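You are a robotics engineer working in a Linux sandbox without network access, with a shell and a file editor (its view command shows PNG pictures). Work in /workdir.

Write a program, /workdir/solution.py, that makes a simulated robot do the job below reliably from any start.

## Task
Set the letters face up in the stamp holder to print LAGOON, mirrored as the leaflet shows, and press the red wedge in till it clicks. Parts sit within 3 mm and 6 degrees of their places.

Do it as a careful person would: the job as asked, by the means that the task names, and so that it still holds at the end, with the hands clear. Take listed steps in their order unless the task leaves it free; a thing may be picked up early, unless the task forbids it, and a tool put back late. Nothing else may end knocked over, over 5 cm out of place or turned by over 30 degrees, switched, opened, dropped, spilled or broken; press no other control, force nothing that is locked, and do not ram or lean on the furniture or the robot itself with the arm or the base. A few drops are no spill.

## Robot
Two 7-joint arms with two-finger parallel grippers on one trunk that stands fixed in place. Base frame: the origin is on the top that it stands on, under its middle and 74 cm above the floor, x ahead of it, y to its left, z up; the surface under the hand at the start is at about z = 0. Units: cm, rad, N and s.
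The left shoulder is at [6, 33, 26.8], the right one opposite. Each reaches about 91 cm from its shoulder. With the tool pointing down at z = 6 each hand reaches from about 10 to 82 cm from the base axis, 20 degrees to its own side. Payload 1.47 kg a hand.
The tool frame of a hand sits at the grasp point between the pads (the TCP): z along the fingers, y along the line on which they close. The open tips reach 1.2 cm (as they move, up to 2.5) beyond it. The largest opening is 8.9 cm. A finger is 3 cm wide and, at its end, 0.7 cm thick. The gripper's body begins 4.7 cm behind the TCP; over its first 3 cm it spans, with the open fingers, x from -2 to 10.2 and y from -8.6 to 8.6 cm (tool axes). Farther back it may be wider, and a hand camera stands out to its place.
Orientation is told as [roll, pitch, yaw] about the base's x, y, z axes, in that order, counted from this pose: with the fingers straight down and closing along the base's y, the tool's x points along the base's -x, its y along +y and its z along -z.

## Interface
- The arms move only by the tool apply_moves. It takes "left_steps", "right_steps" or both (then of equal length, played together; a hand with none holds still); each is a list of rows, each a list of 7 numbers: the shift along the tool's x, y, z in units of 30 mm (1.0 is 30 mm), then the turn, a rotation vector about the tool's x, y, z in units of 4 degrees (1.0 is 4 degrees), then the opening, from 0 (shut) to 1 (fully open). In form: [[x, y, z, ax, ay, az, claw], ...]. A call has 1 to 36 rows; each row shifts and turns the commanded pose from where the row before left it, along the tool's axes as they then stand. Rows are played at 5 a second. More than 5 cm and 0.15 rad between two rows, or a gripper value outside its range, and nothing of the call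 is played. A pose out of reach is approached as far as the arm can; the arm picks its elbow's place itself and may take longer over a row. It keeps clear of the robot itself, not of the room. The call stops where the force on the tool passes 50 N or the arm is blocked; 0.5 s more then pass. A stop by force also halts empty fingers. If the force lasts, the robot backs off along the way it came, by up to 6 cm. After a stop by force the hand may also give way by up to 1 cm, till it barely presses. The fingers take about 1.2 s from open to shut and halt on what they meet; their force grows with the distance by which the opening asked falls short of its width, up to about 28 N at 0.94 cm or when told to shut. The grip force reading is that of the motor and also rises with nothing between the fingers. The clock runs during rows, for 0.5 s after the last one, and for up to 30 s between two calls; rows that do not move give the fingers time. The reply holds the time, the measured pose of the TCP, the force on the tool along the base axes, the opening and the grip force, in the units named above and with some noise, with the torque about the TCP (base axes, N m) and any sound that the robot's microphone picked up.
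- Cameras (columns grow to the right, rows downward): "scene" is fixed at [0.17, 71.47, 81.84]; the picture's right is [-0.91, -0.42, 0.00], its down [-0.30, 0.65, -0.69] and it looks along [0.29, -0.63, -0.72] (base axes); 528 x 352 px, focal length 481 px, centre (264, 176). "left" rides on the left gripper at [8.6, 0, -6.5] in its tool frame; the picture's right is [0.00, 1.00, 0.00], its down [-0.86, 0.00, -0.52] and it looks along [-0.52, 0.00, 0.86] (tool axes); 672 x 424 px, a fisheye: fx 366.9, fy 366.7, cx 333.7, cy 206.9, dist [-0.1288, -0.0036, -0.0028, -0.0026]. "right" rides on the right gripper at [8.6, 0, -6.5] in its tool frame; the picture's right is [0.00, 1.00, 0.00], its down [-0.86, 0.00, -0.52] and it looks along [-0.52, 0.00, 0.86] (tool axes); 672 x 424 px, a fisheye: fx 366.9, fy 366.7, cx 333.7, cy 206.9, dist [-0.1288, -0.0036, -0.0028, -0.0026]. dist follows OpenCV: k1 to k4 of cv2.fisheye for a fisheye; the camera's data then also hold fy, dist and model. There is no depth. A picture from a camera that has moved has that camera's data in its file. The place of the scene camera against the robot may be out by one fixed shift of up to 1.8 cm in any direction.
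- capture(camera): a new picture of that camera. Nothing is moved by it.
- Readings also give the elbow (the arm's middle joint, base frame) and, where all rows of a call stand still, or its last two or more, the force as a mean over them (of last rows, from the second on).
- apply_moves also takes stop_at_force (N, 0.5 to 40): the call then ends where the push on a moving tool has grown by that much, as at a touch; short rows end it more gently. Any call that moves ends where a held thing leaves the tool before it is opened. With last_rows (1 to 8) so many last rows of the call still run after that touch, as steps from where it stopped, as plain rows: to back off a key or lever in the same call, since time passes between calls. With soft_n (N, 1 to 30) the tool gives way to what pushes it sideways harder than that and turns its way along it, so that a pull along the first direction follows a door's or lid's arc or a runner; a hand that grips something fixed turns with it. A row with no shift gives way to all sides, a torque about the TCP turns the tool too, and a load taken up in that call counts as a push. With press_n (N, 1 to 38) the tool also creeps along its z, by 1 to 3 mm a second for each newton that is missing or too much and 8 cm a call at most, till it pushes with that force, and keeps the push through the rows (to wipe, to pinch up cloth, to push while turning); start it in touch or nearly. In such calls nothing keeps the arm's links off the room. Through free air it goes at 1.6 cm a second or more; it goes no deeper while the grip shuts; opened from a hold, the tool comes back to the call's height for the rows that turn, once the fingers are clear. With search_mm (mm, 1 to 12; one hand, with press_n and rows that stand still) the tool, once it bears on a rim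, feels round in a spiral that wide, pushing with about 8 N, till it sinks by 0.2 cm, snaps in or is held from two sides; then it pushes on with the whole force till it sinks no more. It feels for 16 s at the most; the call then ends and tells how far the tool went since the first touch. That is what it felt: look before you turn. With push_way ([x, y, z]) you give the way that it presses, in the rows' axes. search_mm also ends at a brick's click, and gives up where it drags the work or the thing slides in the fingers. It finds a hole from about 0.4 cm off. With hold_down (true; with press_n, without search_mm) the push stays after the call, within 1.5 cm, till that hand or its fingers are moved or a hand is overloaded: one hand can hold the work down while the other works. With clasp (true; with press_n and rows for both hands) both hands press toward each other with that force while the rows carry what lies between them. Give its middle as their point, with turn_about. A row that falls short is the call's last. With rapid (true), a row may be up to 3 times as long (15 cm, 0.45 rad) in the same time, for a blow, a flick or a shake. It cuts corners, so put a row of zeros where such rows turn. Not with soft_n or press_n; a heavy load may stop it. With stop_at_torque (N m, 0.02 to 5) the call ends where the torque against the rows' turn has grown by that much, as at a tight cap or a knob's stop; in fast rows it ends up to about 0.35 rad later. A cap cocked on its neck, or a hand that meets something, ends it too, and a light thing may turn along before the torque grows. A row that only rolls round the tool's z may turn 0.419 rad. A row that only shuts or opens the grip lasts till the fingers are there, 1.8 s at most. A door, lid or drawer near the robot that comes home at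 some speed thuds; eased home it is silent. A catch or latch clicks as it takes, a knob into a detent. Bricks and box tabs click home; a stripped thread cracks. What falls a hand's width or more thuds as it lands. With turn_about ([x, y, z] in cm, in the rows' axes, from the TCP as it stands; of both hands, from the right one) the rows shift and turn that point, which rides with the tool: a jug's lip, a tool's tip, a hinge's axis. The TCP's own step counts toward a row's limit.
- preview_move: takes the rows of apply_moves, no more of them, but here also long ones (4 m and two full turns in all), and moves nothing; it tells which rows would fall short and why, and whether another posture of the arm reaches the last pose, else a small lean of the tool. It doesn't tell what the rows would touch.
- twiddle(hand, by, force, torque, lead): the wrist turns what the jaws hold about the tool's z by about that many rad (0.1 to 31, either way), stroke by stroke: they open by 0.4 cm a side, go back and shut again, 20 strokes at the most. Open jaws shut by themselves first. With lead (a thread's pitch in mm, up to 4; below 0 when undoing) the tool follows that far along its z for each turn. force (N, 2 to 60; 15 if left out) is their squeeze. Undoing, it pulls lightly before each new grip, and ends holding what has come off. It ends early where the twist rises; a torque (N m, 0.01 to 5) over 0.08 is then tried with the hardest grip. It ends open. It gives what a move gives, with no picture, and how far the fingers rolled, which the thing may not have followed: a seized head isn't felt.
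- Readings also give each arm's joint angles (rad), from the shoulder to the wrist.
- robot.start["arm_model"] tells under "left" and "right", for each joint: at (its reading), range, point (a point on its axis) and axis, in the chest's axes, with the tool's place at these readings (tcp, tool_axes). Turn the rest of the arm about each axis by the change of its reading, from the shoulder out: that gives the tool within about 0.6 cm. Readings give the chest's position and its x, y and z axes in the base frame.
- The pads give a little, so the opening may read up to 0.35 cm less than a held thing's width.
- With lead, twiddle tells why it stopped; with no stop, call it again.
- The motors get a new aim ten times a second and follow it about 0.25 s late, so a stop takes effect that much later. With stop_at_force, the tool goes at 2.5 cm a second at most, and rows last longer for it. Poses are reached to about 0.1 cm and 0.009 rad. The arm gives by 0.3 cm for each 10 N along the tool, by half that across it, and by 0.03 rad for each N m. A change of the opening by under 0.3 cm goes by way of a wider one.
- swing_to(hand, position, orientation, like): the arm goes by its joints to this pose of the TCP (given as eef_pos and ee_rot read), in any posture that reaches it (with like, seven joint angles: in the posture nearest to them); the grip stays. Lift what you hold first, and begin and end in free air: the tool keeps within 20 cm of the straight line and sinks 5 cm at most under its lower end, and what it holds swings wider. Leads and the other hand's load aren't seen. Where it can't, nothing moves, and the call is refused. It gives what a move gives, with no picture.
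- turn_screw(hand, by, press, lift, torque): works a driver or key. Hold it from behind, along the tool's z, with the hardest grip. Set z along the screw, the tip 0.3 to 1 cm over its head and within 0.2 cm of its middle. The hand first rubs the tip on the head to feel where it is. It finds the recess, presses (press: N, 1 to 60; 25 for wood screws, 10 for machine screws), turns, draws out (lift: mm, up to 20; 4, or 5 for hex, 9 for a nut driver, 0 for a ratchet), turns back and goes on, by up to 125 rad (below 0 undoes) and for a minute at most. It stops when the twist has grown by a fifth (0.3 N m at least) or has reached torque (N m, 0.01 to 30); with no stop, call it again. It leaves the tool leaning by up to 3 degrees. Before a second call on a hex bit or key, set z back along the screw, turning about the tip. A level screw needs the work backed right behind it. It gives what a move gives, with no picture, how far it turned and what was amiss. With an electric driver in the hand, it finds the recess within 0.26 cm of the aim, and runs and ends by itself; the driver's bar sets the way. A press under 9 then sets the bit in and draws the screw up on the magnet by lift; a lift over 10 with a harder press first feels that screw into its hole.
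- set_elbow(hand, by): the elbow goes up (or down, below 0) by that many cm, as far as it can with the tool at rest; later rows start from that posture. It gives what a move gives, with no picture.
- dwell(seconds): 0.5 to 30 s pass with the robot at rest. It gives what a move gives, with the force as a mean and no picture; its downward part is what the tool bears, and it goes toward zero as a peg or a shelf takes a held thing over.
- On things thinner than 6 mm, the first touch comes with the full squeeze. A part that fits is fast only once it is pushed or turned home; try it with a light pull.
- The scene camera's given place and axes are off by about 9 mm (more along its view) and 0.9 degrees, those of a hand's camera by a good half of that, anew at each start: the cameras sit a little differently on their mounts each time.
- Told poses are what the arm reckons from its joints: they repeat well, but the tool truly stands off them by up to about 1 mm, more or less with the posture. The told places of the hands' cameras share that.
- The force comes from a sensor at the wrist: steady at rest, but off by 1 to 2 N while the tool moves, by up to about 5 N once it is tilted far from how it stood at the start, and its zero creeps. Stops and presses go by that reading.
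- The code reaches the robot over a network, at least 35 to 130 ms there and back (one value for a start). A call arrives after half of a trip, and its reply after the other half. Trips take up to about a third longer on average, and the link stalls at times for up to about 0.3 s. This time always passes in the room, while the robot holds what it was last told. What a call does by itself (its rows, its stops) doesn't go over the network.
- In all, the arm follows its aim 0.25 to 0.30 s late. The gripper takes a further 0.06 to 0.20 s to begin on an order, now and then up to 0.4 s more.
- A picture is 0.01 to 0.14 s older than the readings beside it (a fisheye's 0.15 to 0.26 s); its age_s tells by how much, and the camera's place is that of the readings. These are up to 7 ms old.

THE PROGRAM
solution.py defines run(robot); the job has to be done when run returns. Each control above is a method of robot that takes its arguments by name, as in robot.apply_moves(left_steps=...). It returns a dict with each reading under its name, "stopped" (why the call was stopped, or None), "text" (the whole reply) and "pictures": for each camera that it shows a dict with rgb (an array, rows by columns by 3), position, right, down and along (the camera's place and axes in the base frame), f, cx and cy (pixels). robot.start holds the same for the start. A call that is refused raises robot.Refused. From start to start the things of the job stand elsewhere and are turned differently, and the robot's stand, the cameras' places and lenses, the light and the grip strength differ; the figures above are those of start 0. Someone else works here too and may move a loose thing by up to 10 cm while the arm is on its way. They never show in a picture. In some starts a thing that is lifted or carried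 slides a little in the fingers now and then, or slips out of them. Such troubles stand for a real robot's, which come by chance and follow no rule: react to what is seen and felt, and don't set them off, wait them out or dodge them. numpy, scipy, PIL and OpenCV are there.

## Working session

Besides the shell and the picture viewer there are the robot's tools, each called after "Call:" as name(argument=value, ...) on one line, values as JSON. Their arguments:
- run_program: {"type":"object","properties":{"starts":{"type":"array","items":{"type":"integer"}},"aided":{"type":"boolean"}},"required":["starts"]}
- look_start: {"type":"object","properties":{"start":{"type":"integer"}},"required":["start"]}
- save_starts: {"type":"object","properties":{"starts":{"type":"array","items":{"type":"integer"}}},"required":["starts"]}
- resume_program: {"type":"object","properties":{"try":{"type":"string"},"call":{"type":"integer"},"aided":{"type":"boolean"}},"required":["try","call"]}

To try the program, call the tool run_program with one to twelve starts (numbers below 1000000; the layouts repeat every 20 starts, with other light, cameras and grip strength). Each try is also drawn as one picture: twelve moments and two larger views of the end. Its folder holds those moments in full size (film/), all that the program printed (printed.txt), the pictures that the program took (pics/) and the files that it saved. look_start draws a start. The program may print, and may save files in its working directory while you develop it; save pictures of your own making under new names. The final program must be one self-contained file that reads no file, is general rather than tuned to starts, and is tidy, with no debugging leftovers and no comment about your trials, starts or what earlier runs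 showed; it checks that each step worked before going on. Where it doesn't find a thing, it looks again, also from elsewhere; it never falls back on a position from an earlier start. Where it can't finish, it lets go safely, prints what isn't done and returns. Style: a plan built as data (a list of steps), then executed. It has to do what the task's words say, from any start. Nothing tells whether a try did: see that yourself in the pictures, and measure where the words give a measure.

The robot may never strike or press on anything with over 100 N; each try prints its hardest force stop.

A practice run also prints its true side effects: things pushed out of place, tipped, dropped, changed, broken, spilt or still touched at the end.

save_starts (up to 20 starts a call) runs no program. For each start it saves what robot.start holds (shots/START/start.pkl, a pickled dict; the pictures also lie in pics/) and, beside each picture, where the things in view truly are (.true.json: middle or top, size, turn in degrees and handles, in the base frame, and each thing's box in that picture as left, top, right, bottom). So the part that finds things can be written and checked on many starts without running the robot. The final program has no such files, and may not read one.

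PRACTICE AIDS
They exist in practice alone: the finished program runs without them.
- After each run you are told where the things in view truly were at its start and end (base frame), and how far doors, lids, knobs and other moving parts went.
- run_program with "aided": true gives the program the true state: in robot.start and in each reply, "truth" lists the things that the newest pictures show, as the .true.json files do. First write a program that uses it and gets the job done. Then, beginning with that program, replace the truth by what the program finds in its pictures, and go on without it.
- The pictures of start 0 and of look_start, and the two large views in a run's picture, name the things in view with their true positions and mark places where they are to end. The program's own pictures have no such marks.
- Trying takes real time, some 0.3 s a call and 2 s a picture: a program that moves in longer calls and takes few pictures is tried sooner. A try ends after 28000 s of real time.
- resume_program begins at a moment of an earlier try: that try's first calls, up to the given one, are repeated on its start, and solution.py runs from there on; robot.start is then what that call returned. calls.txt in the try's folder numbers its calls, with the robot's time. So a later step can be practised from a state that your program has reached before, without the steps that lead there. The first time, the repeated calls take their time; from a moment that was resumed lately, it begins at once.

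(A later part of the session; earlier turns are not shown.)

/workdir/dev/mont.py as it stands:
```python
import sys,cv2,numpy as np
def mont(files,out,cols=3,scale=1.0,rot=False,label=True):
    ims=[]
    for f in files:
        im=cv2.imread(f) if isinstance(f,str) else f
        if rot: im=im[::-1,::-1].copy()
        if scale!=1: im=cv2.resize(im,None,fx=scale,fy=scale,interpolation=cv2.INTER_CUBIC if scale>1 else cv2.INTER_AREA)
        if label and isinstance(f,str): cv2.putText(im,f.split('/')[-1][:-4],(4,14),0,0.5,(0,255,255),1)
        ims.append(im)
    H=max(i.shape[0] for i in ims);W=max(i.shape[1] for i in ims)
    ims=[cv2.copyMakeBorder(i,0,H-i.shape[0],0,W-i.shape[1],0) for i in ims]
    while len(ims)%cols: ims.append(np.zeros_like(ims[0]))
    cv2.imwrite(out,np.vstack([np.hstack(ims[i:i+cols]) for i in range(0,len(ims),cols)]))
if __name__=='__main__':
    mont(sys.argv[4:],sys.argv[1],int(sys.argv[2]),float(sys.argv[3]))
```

View /workdir/m.png

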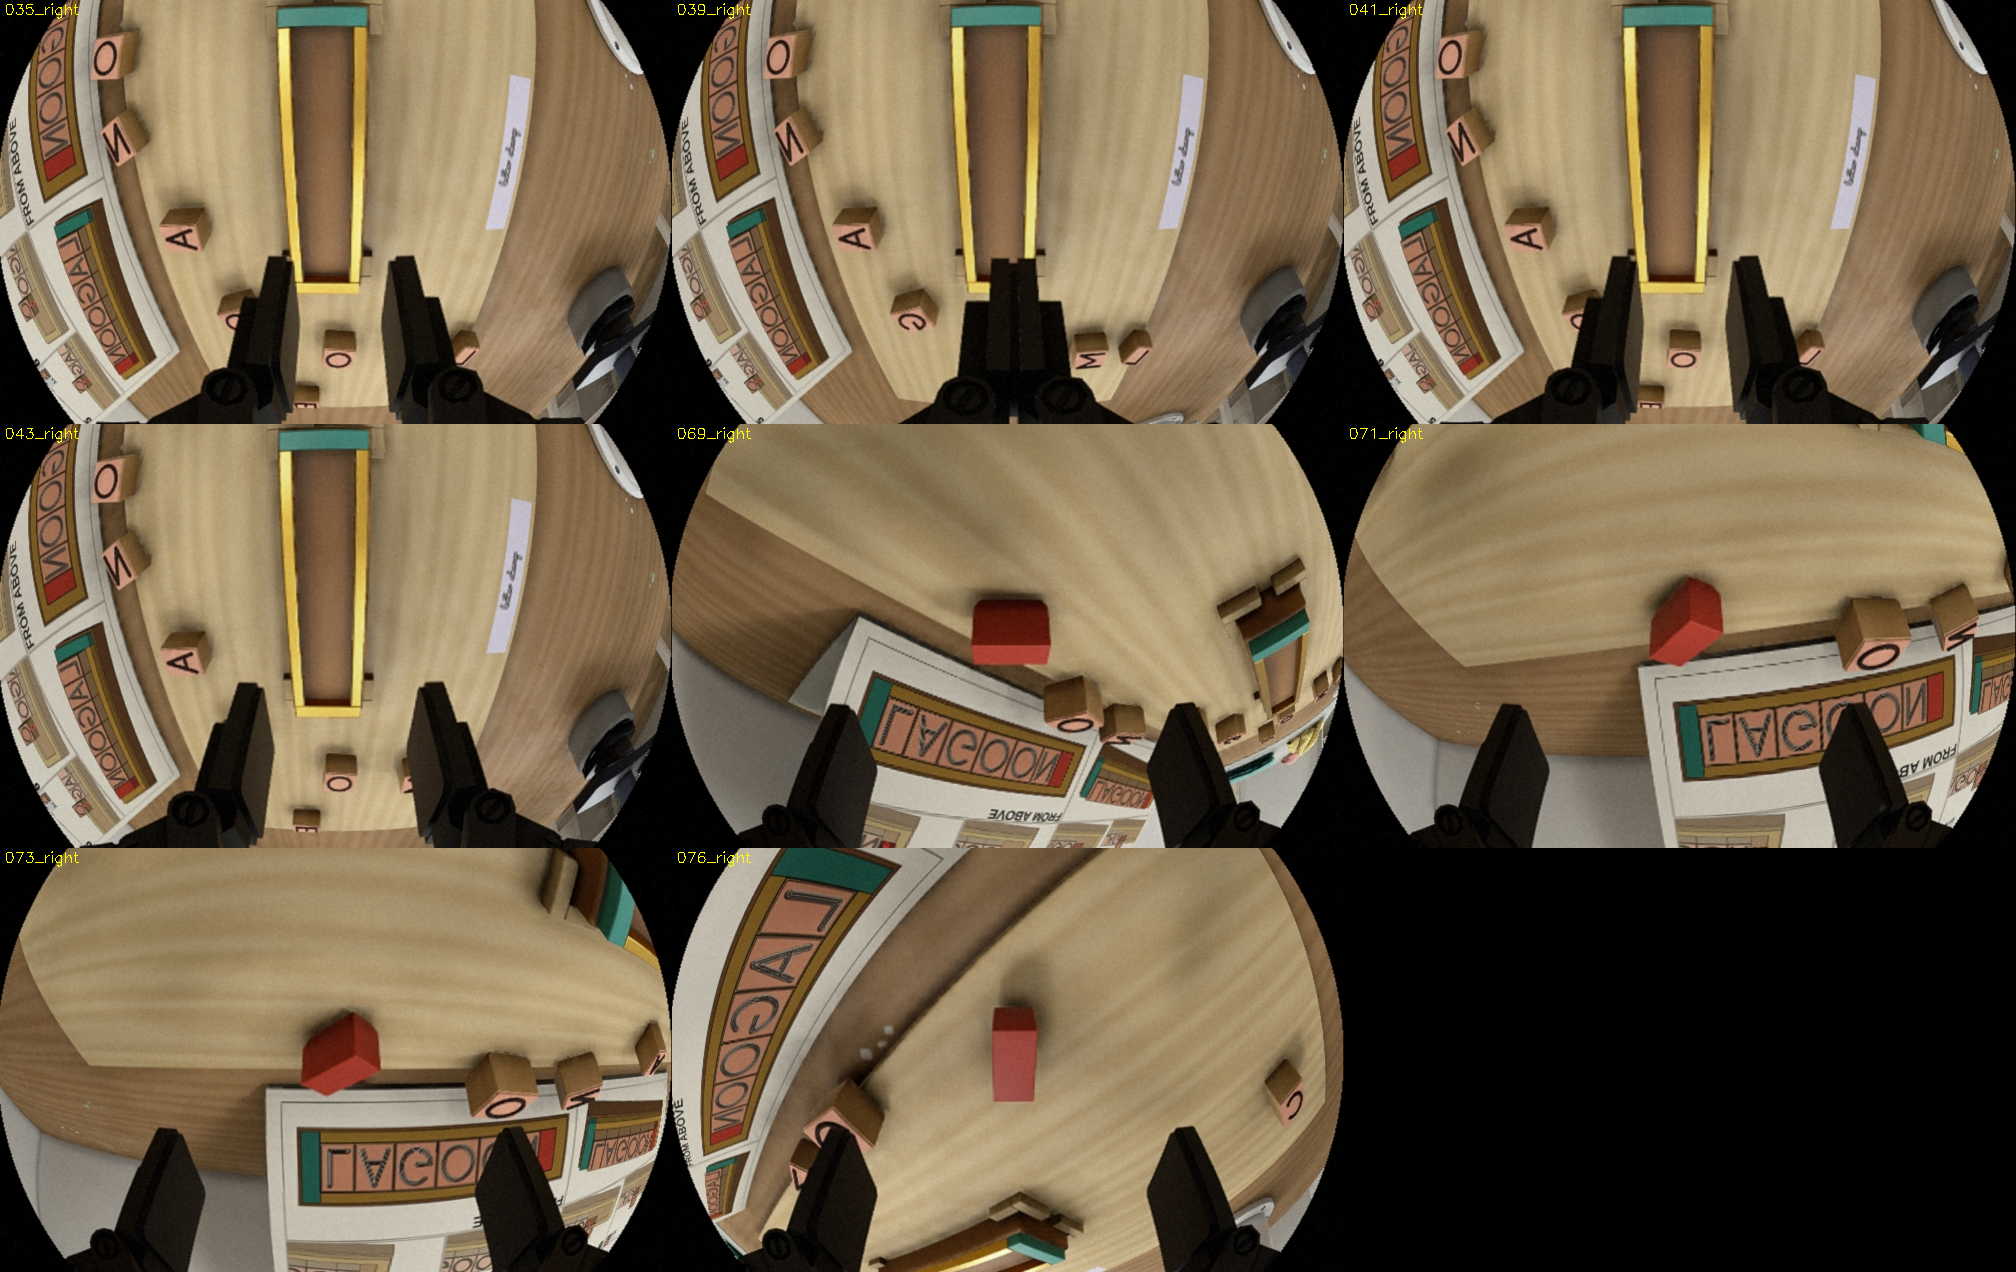

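```bash
cd /workdir; cat > dev/t3.py <<'EOF'
import sys; sys.path.insert(0,'dev')
from mont import *
P='runs/005_start12/pics/'
ims=[]
for f,x,y in [('069',340,205),('071',345,197),('073',368,205),('076',343,205),('071',535,210),('073',505,238),('069',400,282),('073',580,232)]:
    im=cv2.imread(P+f+'_right.png')[y-55:y+55,x-55:x+55][::-1,::-1]
    im=(255*(im/255.)**0.7).astype(np.uint8)
    ims.append(im)
mont(ims,'m.png',4,4.0)
EOF
python3 dev/t3.py
```

```text
(no output)
```

View /workdir/m.png

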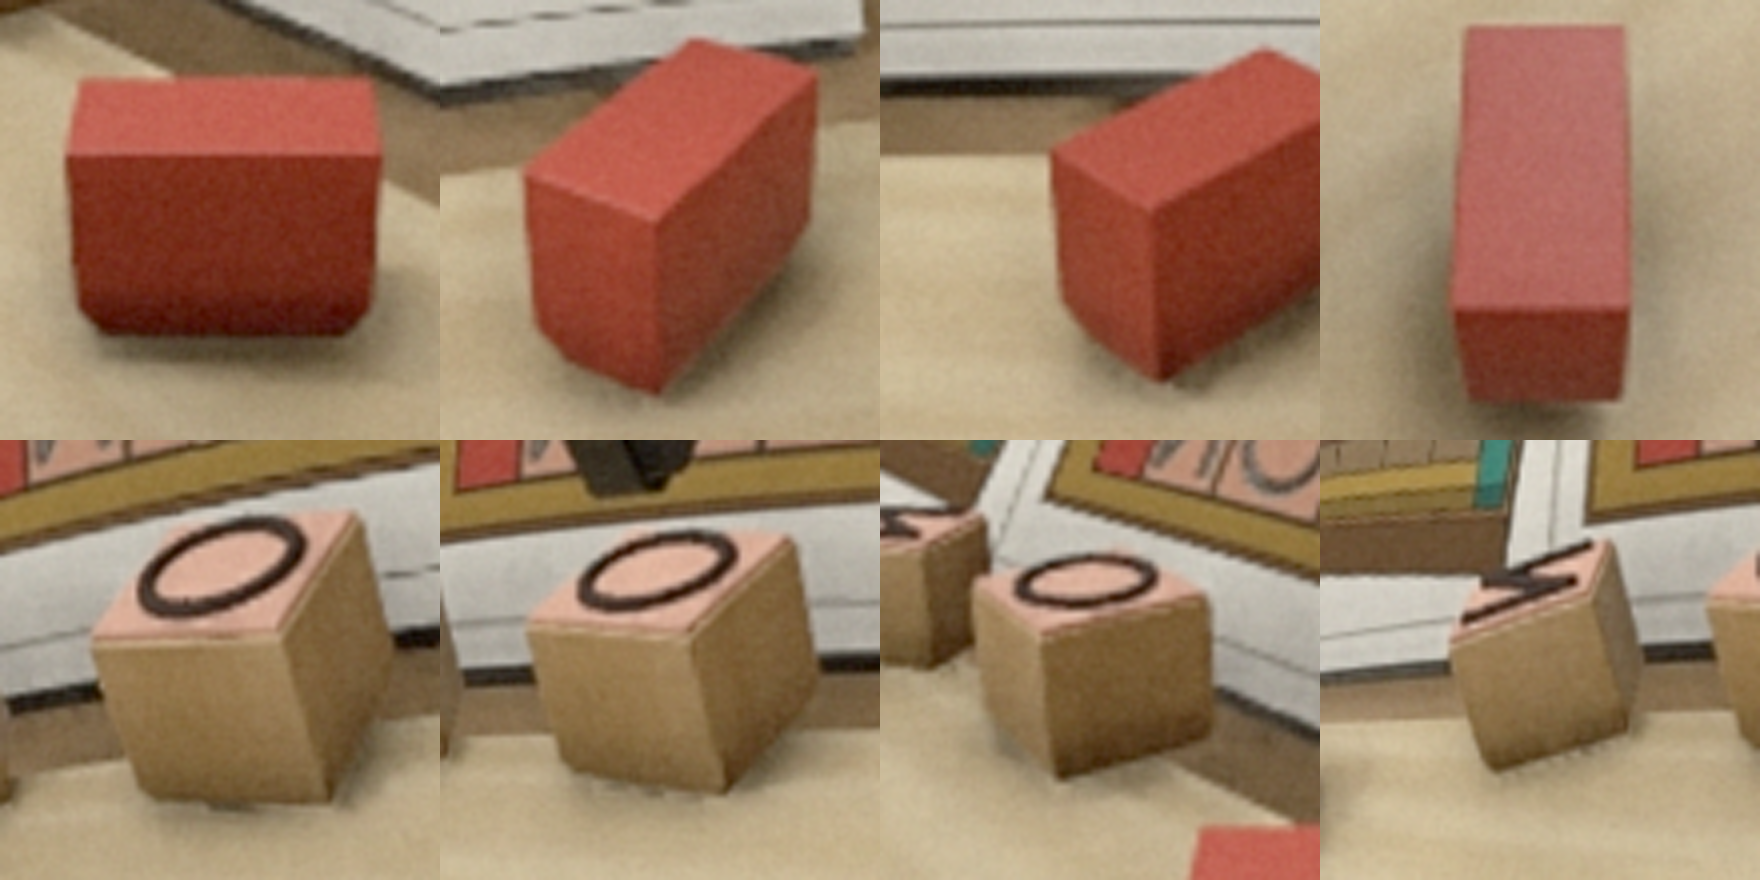

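```bash
cd /workdir; cat > dev/basic.py <<'EOF'
import numpy as np, os, pickle, time
from scipy.spatial.transform import Rotation as Rot
DOWN = np.diag([-1.0, 1.0, -1.0])
def rpy(r,p,y): return Rot.from_euler('xyz',[r,p,y]).as_matrix()@DOWN
def ori(yaw, tilt=0.0):
    return rpy(0,0,np.radians(yaw))@Rot.from_rotvec([0,np.radians(tilt),0]).as_matrix()
class A:
    def __init__(s, robot, h):
        s.r=robot; s.h=h; s.last=dict(robot.start); s.claw=1.0
        s.p,s.R=s.meas(); e=s.last[h+'_ee_rot']; s.yaw=np.degrees(e[2]); s.tilt=np.degrees(e[1])
    def meas(s): return np.array(s.last[s.h+'_eef_pos'],float), rpy(*s.last[s.h+'_ee_rot'])
    def rows(s,p,yaw,tilt,step,c):
        n=max(1,int(np.ceil(max(np.linalg.norm(p-s.p)/step,np.hypot(yaw-s.yaw,tilt-s.tilt)/7.5))))
        rows=[]; P,R=s.p,s.R
        for i in range(1,n+1):
            t=i/n; Pi=s.p+(p-s.p)*t; Ri=ori(s.yaw+(yaw-s.yaw)*t,s.tilt+(tilt-s.tilt)*t)
            rows.append([*map(float,R.T@(Pi-P)/3),*map(float,Rot.from_matrix(R.T@Ri).as_rotvec()/np.radians(4)),float(c)]); P,R=Pi,Ri
        return rows
    def go(s,p=None,yaw=None,tilt=None,claw=None,step=4.5,hold=0,tag='go',**kw):
        p=s.p if p is None else np.array(p,float); yaw=s.yaw if yaw is None else yaw; tilt=s.tilt if tilt is None else tilt
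        if claw is not None: s.claw=claw
        rows=s.rows(p,yaw,tilt,step,s.claw)+[[0]*6+[s.claw]]*hold
        for i in range(0,len(rows),36):
            rep=s.r.apply_moves(**{s.h+'_steps':rows[i:i+36]},**kw); s.last.update(rep)
            if rep['stopped']: break
        s.p,s.yaw,s.tilt=p,yaw,tilt; s.R=ori(yaw,tilt)
        if rep['stopped'] or 'press_n' in kw: s.p=s.meas()[0]
        s.show('%s %s %d'%(tag,np.round(p,2),yaw),rep)
        return rep
    def show(s,tag,rep):
        h=s.h
        print(tag,'|',rep.get('time'),rep.get(h+'_eef_pos'),rep.get(h+'_ee_rot'),'F',rep.get(h+'_wrist_force'),'gap',rep.get(h+'_finger_gap'),rep.get(h+'_gripper_force'),[l[:130] for l in rep["text"].split("\n") if not l.startswith(("left_","left joints","right_","right joints","chest","time"))] or '')
    def cap(s):
        rep=s.r.capture(camera=s.h); s.last.update(rep); return rep
EOF
cat > dev/e3.py <<'EOF'
def run(robot):
    L=A(robot,'left'); a=A(robot,'right')
    L.go([30,45,32])
    T=robot.start['truth']; H=np.array([t for t in T if t['name']=='stamp holder'][0]['centre'])
    items=[]
    for n in ['letter l','letter a','letter g','letter o','letter n','red lock']:
        items+=[t for t in T if t['name'].startswith(n)]
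    y=H[1]-7.59
    a.go([30,-20,25])
    for t in items:
        c=np.array(t['centre']); w=t['size'][0]; top=t['foot_top_z'][1]; hgt=t['size'][2]
        az=np.degrees(np.arctan2(c[1]+33,c[0]-6))
        opts=[(t['yaw']+k*180,-90 if k%2==0 else -270) for k in range(-3,3)]
        opts=[o for o in opts if az-350<o[0]<az-10]
        if c[0]>H[0]+8: opts.sort(key=lambda o:-np.cos(np.radians(o[0])))
        else: opts.sort(key=lambda o:o[1])
        yaw,pyaw=opts[0]
        print('==',t['name'],yaw,pyaw)
        tipz=top-hgt+1.15
        a.go([c[0]-2,c[1],14],yaw,claw=0.5); a.go([c[0],c[1],9],hold=2); a.cap()
        a.go([c[0],c[1],tipz+2.47],step=2)
        a.go(claw=0.0,hold=2,tag='shut'); a.cap()
        a.go([c[0],c[1],10]); a.go([c[0]-2,c[1],14])
        off=0.35 if w>1.5 else 0.13
        a.go([H[0],y+w/2+off,14],pyaw)
        zs=3.2+1.15+2.47
        a.go([H[0],y+w/2+off,zs+1.3],hold=2,tag='hover'); a.cap()
        a.go([H[0],y+w/2+off,zs-0.3],step=0.15,stop_at_force=5,tag='down'); 
        if w>1.5:
            a.go(a.p+[0,0,0.1])
            a.go(a.p+[0,-0.8,0],step=0.08,stop_at_force=3,tag='slide')
            print('   nominal y',y+w/2)
        a.cap()
        a.go(claw=0.42,hold=1,tag='open')
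        a.go([a.p[0],a.p[1],10],hold=1); r=a.cap()
        print([ (q['name'],q['centre'],q['yaw'],q['tilt'],q['foot_top_z']) for q in r['truth'] if abs(q['centre'][0]-H[0])<1 and abs(q['centre'][1]-H[1])<9])
        y+=w
        if w>1.5: a.go([a.p[0],a.p[1],14])
    wy=a.p[1]
    a.go([H[0],wy+0.1,11],pyaw+90,claw=0.0,hold=2)
    a.go([H[0],wy+0.1,5.4+2.43+0.8],hold=1)
    for f in (4,8,12,16,22,30):
        a.go([H[0],wy+0.1,5.4+2.43-1.0],step=0.08,stop_at_force=f,tag='press %d'%f)
        r=a.cap(); print([ (q['name'],q['centre'],q['yaw'],q['tilt'],q['foot_top_z']) for q in r['truth'] if q['name'].startswith('red')])
    a.go([H[0],H[1],14],claw=1.0,hold=2); a.cap()
EOF
cat dev/basic.py dev/e3.py > solution.py
```

```text
(no output)
```

Call:
run_program(starts=[12], aided=true)

```text
start 12: the program ran to its end; ended at 193 s after 148 calls; force stops 0; side effects: none; picture: runs/006_start12/film.png
truly, at the start (base frame, cm): letter l block middle [19.8, 0.8, 2.4], turned 160.0 degrees; letter a block middle [41.1, -12.3, 2.4], turned -87.0 degrees; letter g block middle [38.4, -4.7, 2.4], turned -68.0 degrees; letter o block middle [44.6, -24.8, 2.4], turned -11.0 degrees; letter o block middle [31.0, -0.2, 2.4], turned 174.0 degrees; letter n block middle [44.4, -19.2, 2.4], turned -157.0 degrees; red locking wedge middle [41.8, -32.8, 2.3], turned -135.0 degrees; letter e block middle [34.3, 9.0, 2.4], turned -90.0 degrees; letter c block middle [28.8, -42.0, 2.4], turned -90.0 degrees; letter m block middle [24.3, 0.5, 2.4], turned -90.0 degrees; letter stamp leaflet middle [57.6, -15.9, 13.3], turned -90.0 degrees; stamp holder middle [31.8, -17.0, 2.6], turned -90.0 degrees; stamp project board middle [31.8, -17.0, 1.0],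 turned -90.0 degrees
truly, at the end (base frame, cm): letter l block middle [19.8, 0.8, 2.4], turned 160.0 degrees; letter a block middle [41.1, -12.3, 2.4], turned -87.0 degrees; letter g block middle [38.4, -4.7, 2.4], turned -68.0 degrees; letter o block middle [44.6, -24.8, 2.4], turned -11.0 degrees; letter o block middle [31.0, -0.2, 2.4], turned 174.0 degrees; letter n block middle [44.4, -19.2, 2.4], turned -157.0 degrees; red locking wedge middle [41.8, -32.8, 2.3], turned -135.0 degrees; stamp holder middle [31.8, -17.0, 2.6], turned -90.0 degrees; stamp project board middle [31.8, -17.0, 1.0], turned -90.0 degrees; letter stamp leaflet middle [57.6, -15.9, 13.3], turned -90.0 degrees; letter m block middle [24.3, 0.5, 2.4], turned -90.0 degrees; folded teal t-shirt middle [44.5, 75.5, 3.1], turned -89.0 degrees
.15, 32.34] [0.002, 0.0, -0.935] F [0.1, 0.1, -0.2] gap 0.0 21.1 
go [ 41.8 -32.8  10. ] -315 | 167.3 [14.83, -23.25, 37.55] [0.002, 0.0, -0.935] F [0.1, 0.2, -0.6] gap 0.0 21.0 
go [ 39.8 -32.8  14. ] -315 | 168.1 [15.07, -21.25, 41.47] [-0.002, -0.002, -0.935] F [0.2, 0.4, -0.5] gap 0.0 21.2 
go [ 31.8  -10.26  14.  ] -270 | 170.7 [38.54, -16.69, 41.49] [0.0, 0.005, -0.15] F [0.1, 0.4, -0.2] gap 0.0 21.2 
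hover [ 31.8  -10.26   8.12] -270 | 172.1 [38.53, -16.74, 35.63] [0.002, 0.003, -0.152] F [0.1, -0.1, -0.3] gap 0.0 21.2 
down [ 31.8  -10.26   6.52] -270 | 174.9 [38.54, -16.76, 33.95] [0.002, 0.003, -0.152] F [-0.2, 0.5, 0.0] gap 0.0 21.3 
open [ 31.8  -10.26   6.52] -270 | 176.8 [38.54, -16.76, 33.95] [0.002, 0.003, -0.152] F [-0.3, 0.4, -0.2] gap 3.69 0.1 
go [ 31.8  -10.26  10.  ] -270 | 177.7 [38.53, -16.75, 37.51] [0.002, 0.002, -0.152] F [0.2, 0.6, -0.7] gap 3.69 0.0 
[('stamp holder', [31.8, -17.0, 2.6], -90.0, 0, [1.2, 4.0]), ('stamp project board', [31.8, -17.0, 1.0], -90.0, 0, [0.0, 2.0])]
go [ 31.8  -10.16  11.  ] -180 | 181.2 [38.71, -16.74, 38.44] [0.002, -0.002, 1.419] F [-0.1, 0.4, -0.1] gap 0.0 21.4 
go [ 31.8  -10.16   8.63] -180 | 182.2 [38.67, -16.78, 36.03] [0.002, -0.002, 1.419] F [0.0, 0.2, -0.1] gap 0.0 21.1 
press 4 [ 31.8  -10.16   6.83] -180 | 187.3 [38.71, -16.71, 34.22] [0.002, 0.0, 1.419] F [0.2, 0.0, -0.7] gap 0.0 21.0 
[('red locking wedge', [41.8, -32.8, 2.3], -135.0, 0, [1.2, 3.4])]
press 8 [ 31.8  -10.16   6.83] -180 | 188.2 [38.71, -16.72, 34.23] [0.002, -0.002, 1.419] F [0.1, 0.1, -0.5] gap 0.0 21.5 
[('red locking wedge', [41.8, -32.8, 2.3], -135.0, 0, [1.2, 3.4])]
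press 12 [ 31.8  -10.16   6.83] -180 | 189.0 [38.71, -16.72, 34.23] [0.002, 0.0, 1.419] F [0.3, 0.1, -0.5] gap 0.0 20.7 
[('red locking wedge', [41.8, -32.8, 2.3], -135.0, 0, [1.2, 3.4])]
press 16 [ 31.8  -10.16   6.83] -180 | 189.9 [38.71, -16.72, 34.23] [0.002, 0.0, 1.419] F [0.3, 0.0, -0.5] gap 0.0 21.4 
[('red locking wedge', [41.8, -32.8, 2.3], -135.0, 0, [1.2, 3.4])]
press 22 [ 31.8  -10.16   6.83] -180 | 190.7 [38.71, -16.72, 34.23] [0.002, 0.0, 1.419] F [0.2, 0.0, -0.5] gap 0.0 20.8 
[('red locking wedge', [41.8, -32.8, 2.3], -135.0, 0, [1.2, 3.4])]
press 30 [ 31.8  -10.16   6.83] -180 | 191.5 [38.71, -16.72, 34.23] [0.002, 0.0, 1.419] F [0.3, 0.0, -0.4] gap 0.0 21.6 
[('red locking wedge', [41.8, -32.8, 2.3], -135.0, 0, [1.2, 3.4])]
go [ 31.8 -17.   14. ] -180 | 193.2 [31.9, -15.77, 41.41] [-0.002, 0.003, 1.424] F [0.1, 0.3, -0.2] gap 8.87 0.0
```

```bash
cd /workdir; cut -c1-290 runs/006_start12/printed.txt | head -16
```

```text
go [30. 45. 32.] 0 | 3.2 [30.03, 45.02, 32.01] [0.0, -0.002, 0.0] F [-0.1, -0.2, 0.0] gap 8.87 0.0 
go [ 30. -20.  25.] 0 | 5.0 [29.94, -20.01, 24.99] [-0.004, -0.004, 0.0] F [0.0, 0.1, -0.4] gap 8.87 0.1 
== letter l block -20.0 -270
go [17.8  0.8 14. ] -20 | 6.5 [26.39, -13.87, 21.74] [0.0, -0.002, -0.1] F [-0.3, 0.4, -0.5] gap 4.5 0.1 ["right hand out of reach, approached as far as the arm can: row 2 (row 2: the arm would meet the robot's body; short by 1.0 cm and "]
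go [19.8  0.8  9. ] -20 | 7.3 [26.39, -13.87, 21.74] [0.0, -0.002, -0.098] F [-0.4, 0.5, -0.5] gap 4.5 0.0 ["right hand out of reach, approached as far as the arm can: row 1 (row 1: the arm would meet the robot's body; short by 2.7 cm and "]
go [19.8   0.8   4.82] -20 | 8.1 [26.39, -13.87, 21.74] [0.0, -0.002, -0.098] F [-0.3, 0.5, -0.5] gap 4.5 0.0 ["right hand out of reach, approached as far as the arm can: row 1 (row 1: the arm would meet the robot's body; short by 1.4 cm and "]
shut [19.8   0.8   4.82] -20 | 10.1 [26.39, -13.87, 21.73] [0.0, -0.002, -0.105] F [-0.2, 0.6, -0.4] gap 0.0 20.6 
go [19.8  0.8 10. ] -20 | 11.3 [26.39, -13.84, 26.97] [0.0, -0.004, -0.105] F [-0.3, 0.4, -0.4] gap 0.0 21.5 
go [17.8  0.8 14. ] -20 | 12.1 [24.37, -14.36, 30.9] [0.0, -0.004, -0.105] F [-0.5, 0.1, -0.1] gap 0.0 20.8 
go [ 31.8  -23.34  14.  ] -270 | 12.8 [24.64, -14.55, 30.89] [0.0, -0.002, -0.15] F [-0.1, 0.3, -0.6] gap 0.0 21.0 ["right hand out of reach, approached as far as the arm can: row 1 (row 1: the arm would meet the robot's body; short by 0.5 cm and "]
hover [ 31.8  -23.34   8.12] -270 | 13.6 [24.61, -14.55, 30.6] [0.0, -0.002, -0.148] F [-0.3, 0.4, -0.6] gap 0.0 20.5 ["right hand out of reach, approached as far as the arm can: row 1 (row 1: the arm would meet the robot's body; short by 2.6 cm and "]
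down [ 31.8  -23.34   6.52] -270 | 16.5 [24.64, -14.56, 30.4] [0.0, -0.002, -0.148] F [0.0, 0.3, -0.2] gap 0.0 21.1 
go [ 31.8  -23.34   6.62] -270 | 17.3 [24.63, -14.56, 30.48] [0.0, -0.002, -0.148] F [-0.1, 0.3, -0.5] gap 0.0 20.9 
slide [ 31.8  -24.14   6.62] -270 | 20.0 [24.63, -14.56, 30.48] [0.0, -0.002, -0.148] F [0.0, 0.3, -0.6] gap 0.0 21.1 
   nominal y -23.69
open [ 31.8  -24.14   6.62] -270 | 21.9 [24.63, -14.56, 30.48] [0.0, -0.002, -0.148] F [0.0, 0.4, -0.7] gap 3.69 0.2 
```

View /workdir/runs/006_start12/film.png

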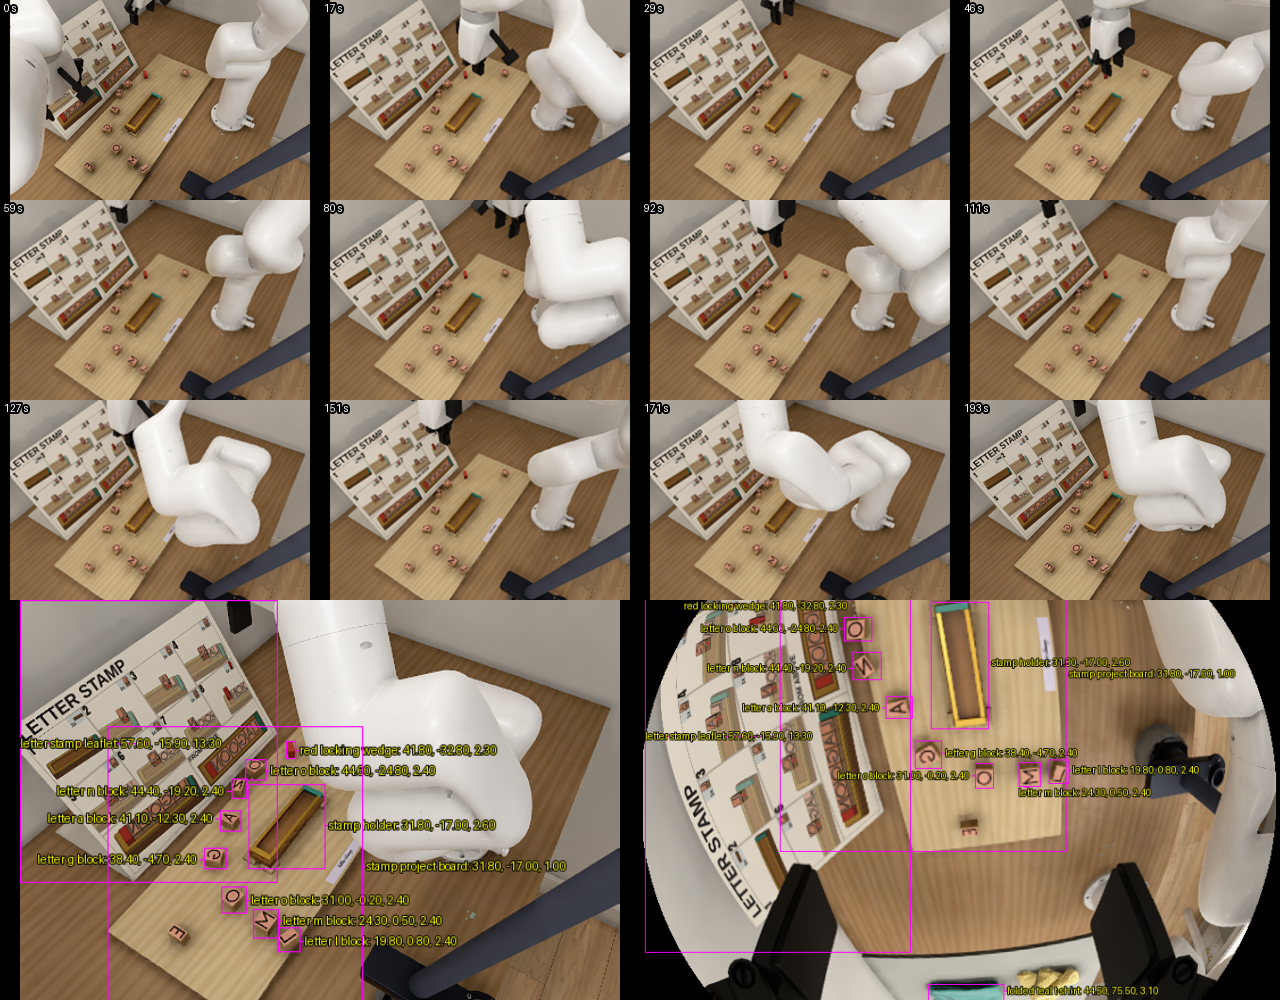

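```bash
cd /workdir; cat > dev/kin0.py <<'EOF'
class Kin:
    def __init__(s,start,h):
        m=start['arm_model'][h]; c=np.array(start['chest position']); 
        s.at=np.array(m['at']); s.rng=np.array(m['range']); s.pt=np.array(m['point'])+c; s.ax=np.array(m['axis'],float); s.ax/=np.linalg.norm(s.ax,axis=1)[:,None]
        s.tcp=np.array(m['tcp'])+c; s.R=np.array(m['tool_axes']).T
    def fk(s,q):
        R=np.eye(3); t=np.zeros(3); P=[];A=[]
        for i in range(7):
            P.append(R@s.pt[i]+t); A.append(R@s.ax[i])
            Q=Rot.from_rotvec(s.ax[i]*(q[i]-s.at[i])).as_matrix()
            t=t+R@(s.pt[i]-Q@s.pt[i]); R=R@Q
        return R@s.tcp+t,R@s.R,np.array(P),np.array(A)
    def ik(s,p,R,q,j3=0.0):
        q=np.array(q,float)
        for it in range(100):
            x,X,P,A=s.fk(q); e=np.r_[(p-x)/30,Rot.from_matrix(R@X.T).as_rotvec(),j3-q[2]]
            if np.linalg.norm(e)<1e-4: break
            J=np.vstack([np.cross(A,x-P).T/30,A.T,np.eye(7)[2]])
            d=np.linalg.solve(J.T@J+1e-4*np.eye(7),J.T@e); q+=d*min(1,0.3/np.abs(d).max())
        q[6]=(q[6]+np.pi)%(2*np.pi)-np.pi
        return q
EOF
cat > dev/e4.py <<'EOF'
def run(robot):
    L=A(robot,'left'); a=A(robot,'right'); K=Kin(robot.start,'right')
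    print(robot.start['right_joint angles'])
    L.go([30,45,32])
    def js(): print('      q',a.last['right_joint angles'],a.last['right_elbow'])
    def swing(p,yaw,tilt=0):
        R=ori(yaw,tilt); az=np.arctan2(p[1]+33,p[0]-6)
        q=K.ik(np.array(p,float),R,[az,0,0,2,0,1.2,(az-np.radians(yaw))%(2*np.pi)-np.pi])
        t=time.time()
        try: rep=robot.swing_to(hand='right',position=list(map(float,p)),orientation=list(map(float,Rot.from_matrix(R@DOWN).as_euler('xyz'))),like=list(map(float,q)))
        except robot.Refused as e: print('refused',p,yaw,tilt,np.round(q,2),e); return
        a.last.update(rep); a.p=np.array(p,float); a.R=R; a.yaw=yaw; a.tilt=tilt
        a.show('swing %s %s %s'%(p,yaw,tilt),rep); print('   like',np.round(q,3), round(time.time()-t,1)); js()
    a.go([36,-30,25]); js()
    swing([30,-20,25],0)
    a.go([26,-14,22],-6); js()
    a.go([22,-7,18],-12); js()
    a.go([17.8,0.8,14],-20); js()
    swing([17.8,0.8,14],-20)
    a.go([19.8,0.8,7]); js()
    swing([19.8,0.8,14],-200)
    a.go([19.8,0.8,7]); js()
    a.go([19.8,0.8,14]); js()
    a.go([31.8,-24,14],-270); js()
    a.go([31.8,-24,9],-270); js()
    a.go([31.8,-24,14],-90); js()
    a.go([20,-24,14],-90); js()
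    a.go([20,-45,14],-90); js()
    a.go([35,10,14],-90); js()
    swing([31.8,-24,14],-270)
    swing([31.8,-24,14],-90)
    swing([31.8,-24,9],-90)
    swing([31.8,-24,5],-90)
    swing([52,-17,14],-90)
    swing([35,-34,14],-90,60)
    a.go(tilt=-30); js()
    a.go(tilt=60); js()
EOF
cat dev/basic.py dev/kin0.py dev/e4.py > solution.py; sed -i 's/    swing(\[31.8,-24,5\],-90)//; s/    swing(\[52,-17,14\],-90)//' solution.py
```

```text
(no output)
```

Call:
run_program(starts=[12], aided=true)

```text
start 12: the program ran to its end; ended at 55 s after 23 calls; force stops 0; side effects: none; picture: runs/007_start12/film.png
truly, at the start (base frame, cm): letter l block middle [19.8, 0.8, 2.4], turned 160.0 degrees; letter a block middle [41.1, -12.3, 2.4], turned -87.0 degrees; letter g block middle [38.4, -4.7, 2.4], turned -68.0 degrees; letter o block middle [44.6, -24.8, 2.4], turned -11.0 degrees; letter o block middle [31.0, -0.2, 2.4], turned 174.0 degrees; letter n block middle [44.4, -19.2, 2.4], turned -157.0 degrees; red locking wedge middle [41.8, -32.8, 2.3], turned -135.0 degrees; letter e block middle [34.3, 9.0, 2.4], turned -90.0 degrees; letter c block middle [28.8, -42.0, 2.4], turned -90.0 degrees; letter m block middle [24.3, 0.5, 2.4], turned -90.0 degrees; letter stamp leaflet middle [57.6, -15.9, 13.3], turned -90.0 degrees; stamp holder middle [31.8, -17.0, 2.6], turned -90.0 degrees; stamp project board middle [31.8, -17.0, 1.0], turned -90.0 degrees
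truly, at the end (base frame, cm): letter l block middle [19.8, 0.8, 2.4], turned 160.0 degrees; letter a block middle [41.1, -12.3, 2.4], turned -87.0 degrees; letter g block middle [38.4, -4.7, 2.4], turned -68.0 degrees; letter o block middle [44.6, -24.8, 2.4], turned -11.0 degrees; letter o block middle [31.0, -0.2, 2.4], turned 174.0 degrees; letter n block middle [44.4, -19.2, 2.4], turned -157.0 degrees; red locking wedge middle [41.8, -32.8, 2.3], turned -135.0 degrees; letter c block middle [28.8, -42.0, 2.4], turned -90.0 degrees; stamp holder middle [31.8, -17.0, 2.6], turned -90.0 degrees; stamp project board middle [31.8, -17.0, 1.0], turned -90.0 degrees; letter stamp leaflet middle [57.6, -15.9, 13.3], turned -90.0 degrees; letter m block middle [24.3, 0.5, 2.4], turned -90.0 degrees; folded teal t-shirt middle [44.5, 75.5, 3.1], turned -89.0 degrees; letter e block middle [34.3, 9.0, 2.4], turned -90.0 degrees
 9. ] -270 | 26.9 [31.78, -24.07, 8.98] [-0.002, 0.002, 1.571] F [-0.3, 0.7, -0.6] gap 8.87 0.0 
      q [0.525, -0.452, -0.22, 2.906, -0.155, 0.682, 2.018] [-0.51, -38.11, 55.39]
go [ 31.8 -24.   14. ] -90 | 32.3 [31.79, -24.01, 14.06] [0.002, 0.003, -1.569] F [-0.4, -0.4, -0.5] gap 8.87 0.0 
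      q [1.1, -0.794, -0.778, 2.801, -0.611, 1.052, -0.745] [0.98, -50.89, 50.0]
go [ 20. -24.  14.] -90 | 33.4 [20.02, -24.02, 13.98] [0.007, 0.0, -1.571] F [-0.4, 0.6, -0.6] gap 8.87 0.1 
      q [0.997, -1.333, -0.463, 3.089, -0.461, 1.377, -0.597] [-6.91, -57.32, 38.2]
go [ 20. -45.  14.] -90 | 34.7 [19.93, -28.06, 14.02] [0.0, 0.002, -1.571] F [-0.1, 0.3, -0.4] gap 8.87 0.0 ["right hand out of reach, approached as far as the arm can: row 2 (row 2: the arm would meet the robot's body; short by 4.2 cm and "]
      q [0.838, -1.513, -0.52, 3.11, -0.518, 1.539, -0.749] [-11.5, -56.31, 32.99]
go [35. 10. 14.] -90 | 37.8 [34.94, 26.91, 13.96] [-0.002, -0.003, -1.571] F [0.0, 0.1, -0.6] gap 8.87 0.0 
      q [1.374, 0.82, -0.419, 1.157, 0.321, 1.232, -0.604] [12.89, -9.2, 43.3]
swing [31.8, -24, 14] -270 0 | 41.4 [31.8, -24.07, 14.01] [-0.002, 0.0, 1.569] F [-0.1, 0.4, -0.8] gap 8.87 0.1 
   like [ 0.335 -0.586 -0.     2.835 -0.     0.892  1.906] 1.8
      q [0.325, -0.59, 0.009, 2.838, 0.007, 0.892, 1.899] [-5.29, -36.71, 54.12]
swing [31.8, -24, 14] -90 0 | 45.7 [31.78, -23.99, 13.98] [0.0, 0.002, -1.571] F [0.0, 0.4, -0.3] gap 8.87 0.0 
   like [ 0.335 -0.586 -0.     2.835 -0.     0.893 -1.235] 1.8
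      q [0.344, -0.586, -0.009, 2.836, -0.005, 0.892, -1.232] [-5.11, -36.99, 54.09]
swing [31.8, -24, 9] -90 0 | 46.7 [31.75, -24.05, 8.96] [-0.001, 0.0, -1.573] F [-0.4, 0.9, -0.3] gap 8.87 0.0 
   like [ 0.335 -0.442 -0.     2.907 -0.     0.676 -1.235] 0.6
      q [0.346, -0.44, -0.012, 2.908, -0.007, 0.677, -1.23] [-1.31, -35.72, 55.5]
swing [35, -34, 14] -90 60 | 49.1 [34.98, -34.0, 13.96] [-0.002, 1.047, -1.573] F [-2.4, 0.7, -2.6] gap 8.87 0.0 
   like [-0.64   0.025  0.     2.513  0.774  1.453 -2.665] 1.1
      q [-0.531, 0.024, -0.11, 2.513, 0.777, 1.454, -2.667] [10.78, -36.51, 56.0]
go [ 35. -34.  14.] -90 | 52.1 [34.96, -34.04, 13.99] [0.002, -0.524, -1.569] F [1.3, 0.3, 0.6] gap 8.87 0.0 
      q [-0.646, -0.658, 0.972, 2.752, 0.019, 0.904, -1.4] [-3.79, -20.19, 51.8]
go [ 35. -34.  14.] -90 | 55.1 [35.05, -34.04, 14.07] [0.005, 1.051, -1.567] F [-1.8, 0.5, -1.9] gap 8.87 0.1 
      q [-0.536, 0.026, -0.106, 2.512, 0.778, 1.457, -2.669] [10.81, -36.5, 55.98]
```

```bash
cd /workdir; cut -c1-330 $(ls -d runs/*/ | tail -1)printed.txt | sed 's/ F \[.*gap [0-9.]* [0-9.]*//' | head -52
```

```text
[-1.009, -0.398, 0.782, 2.217, 0.293, 1.23, 2.772]
go [30. 45. 32.] 0 | 3.2 [30.07, 45.04, 32.02] [0.0, -0.002, 0.0] 
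go [ 36. -30.  25.] 0 | 4.4 [35.91, -30.04, 25.0] [-0.002, -0.003, -0.002] 
      q [-0.761, -0.813, 0.668, 2.494, 0.476, 1.361, 2.773] [-5.09, -17.92, 49.91]
swing [30, -20, 25] 0 0 | 11.2 [29.99, -20.03, 24.97] [-0.002, -0.003, -0.002] 
   like [ 0.496 -0.719 -0.     2.587 -0.     1.273 -2.645] 3.1
      q [0.52, -0.721, -0.017, 2.59, -0.016, 1.271, -2.628] [-7.3, -40.69, 52.31]
go [ 26. -14.  22.] -6 | 12.1 [25.97, -13.94, 21.94] [-0.002, -0.002, -0.105] 
      q [0.59, -0.696, 0.15, 2.656, 0.101, 1.178, -2.37] [-6.81, -40.6, 52.6]
go [22. -7. 18.] -12 | 13.3 [21.95, -7.0, 17.97] [-0.002, 0.0, -0.203] 
      q [0.661, -0.552, 0.342, 2.663, 0.208, 1.014, -2.093] [-3.9, -38.39, 54.39]
go [17.8  0.8 14. ] -20 | 14.7 [17.76, 0.77, 13.98] [0.002, 0.0, -0.351] 
      q [0.668, -0.291, 0.565, 2.569, 0.211, 0.831, -1.719] [1.02, -33.39, 56.1]
swing [17.8, 0.8, 14] -20 0 | 16.1 [17.79, 0.78, 13.99] [0.0, 0.003, -0.353] 
   like [ 1.235 -0.247 -0.     2.573 -0.     0.816 -1.558] 0.7
      q [1.215, -0.248, 0.019, 2.573, 0.01, 0.815, -1.564] [5.2, -34.89, 56.51]
go [19.8  0.8  7. ] -20 | 17.1 [19.81, 0.78, 7.01] [-0.004, 0.0, -0.351] 
      q [1.182, -0.045, 0.002, 2.615, 0.0, 0.576, -1.607] [7.5, -29.41, 56.29]
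swing [19.8, 0.8, 14] -200 0 | 21.4 [19.82, 0.84, 14.01] [0.0, -0.003, 2.794] 
   like [ 1.183 -0.222 -0.     2.55  -0.     0.814  1.533] 2.2
      q [1.131, -0.222, 0.051, 2.548, 0.019, 0.815, 1.515] [5.19, -34.09, 56.5]
go [19.8  0.8  7. ] -200 | 22.3 [19.77, 0.8, 7.0] [0.004, -0.004, 2.796] 
      q [1.115, -0.045, 0.068, 2.615, 0.01, 0.576, 1.52] [7.41, -29.29, 56.29]
go [19.8  0.8 14. ] -200 | 23.3 [19.81, 0.8, 14.0] [-0.003, -0.002, 2.796] 
      q [1.105, -0.225, 0.077, 2.552, 0.026, 0.812, 1.506] [5.0, -34.09, 56.49]
go [ 31.8 -24.   14. ] -270 | 25.9 [31.8, -24.07, 13.97] [-0.002, -0.002, 1.569] 
      q [0.534, -0.599, -0.211, 2.834, -0.152, 0.899, 2.026] [-4.02, -40.21, 53.9]
go [ 31.8 -24.    9. ] -270 | 26.9 [31.78, -24.07, 8.98] [-0.002, 0.002, 1.571] 
      q [0.525, -0.452, -0.22, 2.906, -0.155, 0.682, 2.018] [-0.51, -38.11, 55.39]
go [ 31.8 -24.   14. ] -90 | 32.3 [31.79, -24.01, 14.06] [0.002, 0.003, -1.569] 
      q [1.1, -0.794, -0.778, 2.801, -0.611, 1.052, -0.745] [0.98, -50.89, 50.0]
go [ 20. -24.  14.] -90 | 33.4 [20.02, -24.02, 13.98] [0.007, 0.0, -1.571] 
      q [0.997, -1.333, -0.463, 3.089, -0.461, 1.377, -0.597] [-6.91, -57.32, 38.2]
go [ 20. -45.  14.] -90 | 34.7 [19.93, -28.06, 14.02] [0.0, 0.002, -1.571] ["right hand out of reach, approached as far as the arm can: row 2 (row 2: the arm would meet the robot's body; short by 4.2 cm and "]
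      q [0.838, -1.513, -0.52, 3.11, -0.518, 1.539, -0.749] [-11.5, -56.31, 32.99]
go [35. 10. 14.] -90 | 37.8 [34.94, 26.91, 13.96] [-0.002, -0.003, -1.571] 
      q [1.374, 0.82, -0.419, 1.157, 0.321, 1.232, -0.604] [12.89, -9.2, 43.3]
swing [31.8, -24, 14] -270 0 | 41.4 [31.8, -24.07, 14.01] [-0.002, 0.0, 1.569] 
   like [ 0.335 -0.586 -0.     2.835 -0.     0.892  1.906] 1.8
      q [0.325, -0.59, 0.009, 2.838, 0.007, 0.892, 1.899] [-5.29, -36.71, 54.12]
swing [31.8, -24, 14] -90 0 | 45.7 [31.78, -23.99, 13.98] [0.0, 0.002, -1.571] 
   like [ 0.335 -0.586 -0.     2.835 -0.     0.893 -1.235] 1.8
      q [0.344, -0.586, -0.009, 2.836, -0.005, 0.892, -1.232] [-5.11, -36.99, 54.09]
swing [31.8, -24, 9] -90 0 | 46.7 [31.75, -24.05, 8.96] [-0.001, 0.0, -1.573] 
   like [ 0.335 -0.442 -0.     2.907 -0.     0.676 -1.235] 0.6
      q [0.346, -0.44, -0.012, 2.908, -0.007, 0.677, -1.23] [-1.31, -35.72, 55.5]
swing [35, -34, 14] -90 60 | 49.1 [34.98, -34.0, 13.96] [-0.002, 1.047, -1.573] 
   like [-0.64   0.025  0.     2.513  0.774  1.453 -2.665] 1.1
      q [-0.531, 0.024, -0.11, 2.513, 0.777, 1.454, -2.667] [10.78, -36.51, 56.0]
go [ 35. -34.  14.] -90 | 52.1 [34.96, -34.04, 13.99] [0.002, -0.524, -1.569] 
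      q [-0.646, -0.658, 0.972, 2.752, 0.019, 0.904, -1.4] [-3.79, -20.19, 51.8]
go [ 35. -34.  14.] -90 | 55.1 [35.05, -34.04, 14.07] [0.005, 1.051, -1.567] 
```

```bash
cd /workdir; cat >> dev/kin0.py <<'EOF'
def swing(a,K,p,yaw,tilt=0):
    R=ori(yaw,tilt); az=np.arctan2(p[1]+33,p[0]-6)
    q=K.ik(np.array(p,float),R,[az,0,0,2,0,1.2,(az-np.radians(yaw))%(2*np.pi)-np.pi])
    rep=a.r.swing_to(hand='right',position=list(map(float,p)),orientation=list(map(float,Rot.from_matrix(R@DOWN).as_euler('xyz'))),like=list(map(float,q)))
    a.last.update(rep); a.p=np.array(p,float); a.R=R; a.yaw=yaw; a.tilt=tilt
    if rep['stopped']: a.show('swing',rep)
EOF
python3 - <<'EOF'
s=open('dev/e3.py').read()
s=s.replace("a.go([30,-20,25])","K=Kin(robot.start,'right'); a.go([36,-30,25]); swing(a,K,[30,-20,22],0)")
s=s.replace("a.go([c[0]-2,c[1],14],yaw,claw=0.5); a.go([c[0],c[1],9],hold=2); a.cap()","swing(a,K,[min(c[0],40),c[1],14],yaw); a.go([c[0],c[1],9],claw=0.5,hold=2); a.cap()")
s=s.replace("a.go([c[0],c[1],10]); a.go([c[0]-2,c[1],14])","a.go([c[0],c[1],10]); a.go([min(c[0],40),c[1],14])")
s=s.replace("a.go([H[0],y+w/2+off,14],pyaw)","swing(a,K,[H[0],y+w/2+off,14],pyaw)")
s=s.replace("a.go([H[0],wy+0.1,11],pyaw+90,claw=0.0,hold=2)","swing(a,K,[H[0],wy+0.1,11],-180); a.go(claw=0.0)")
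open('dev/e3.py','w').write(s)
EOF
cat dev/basic.py dev/kin0.py dev/e3.py > solution.py
```

```text
(no output)
```

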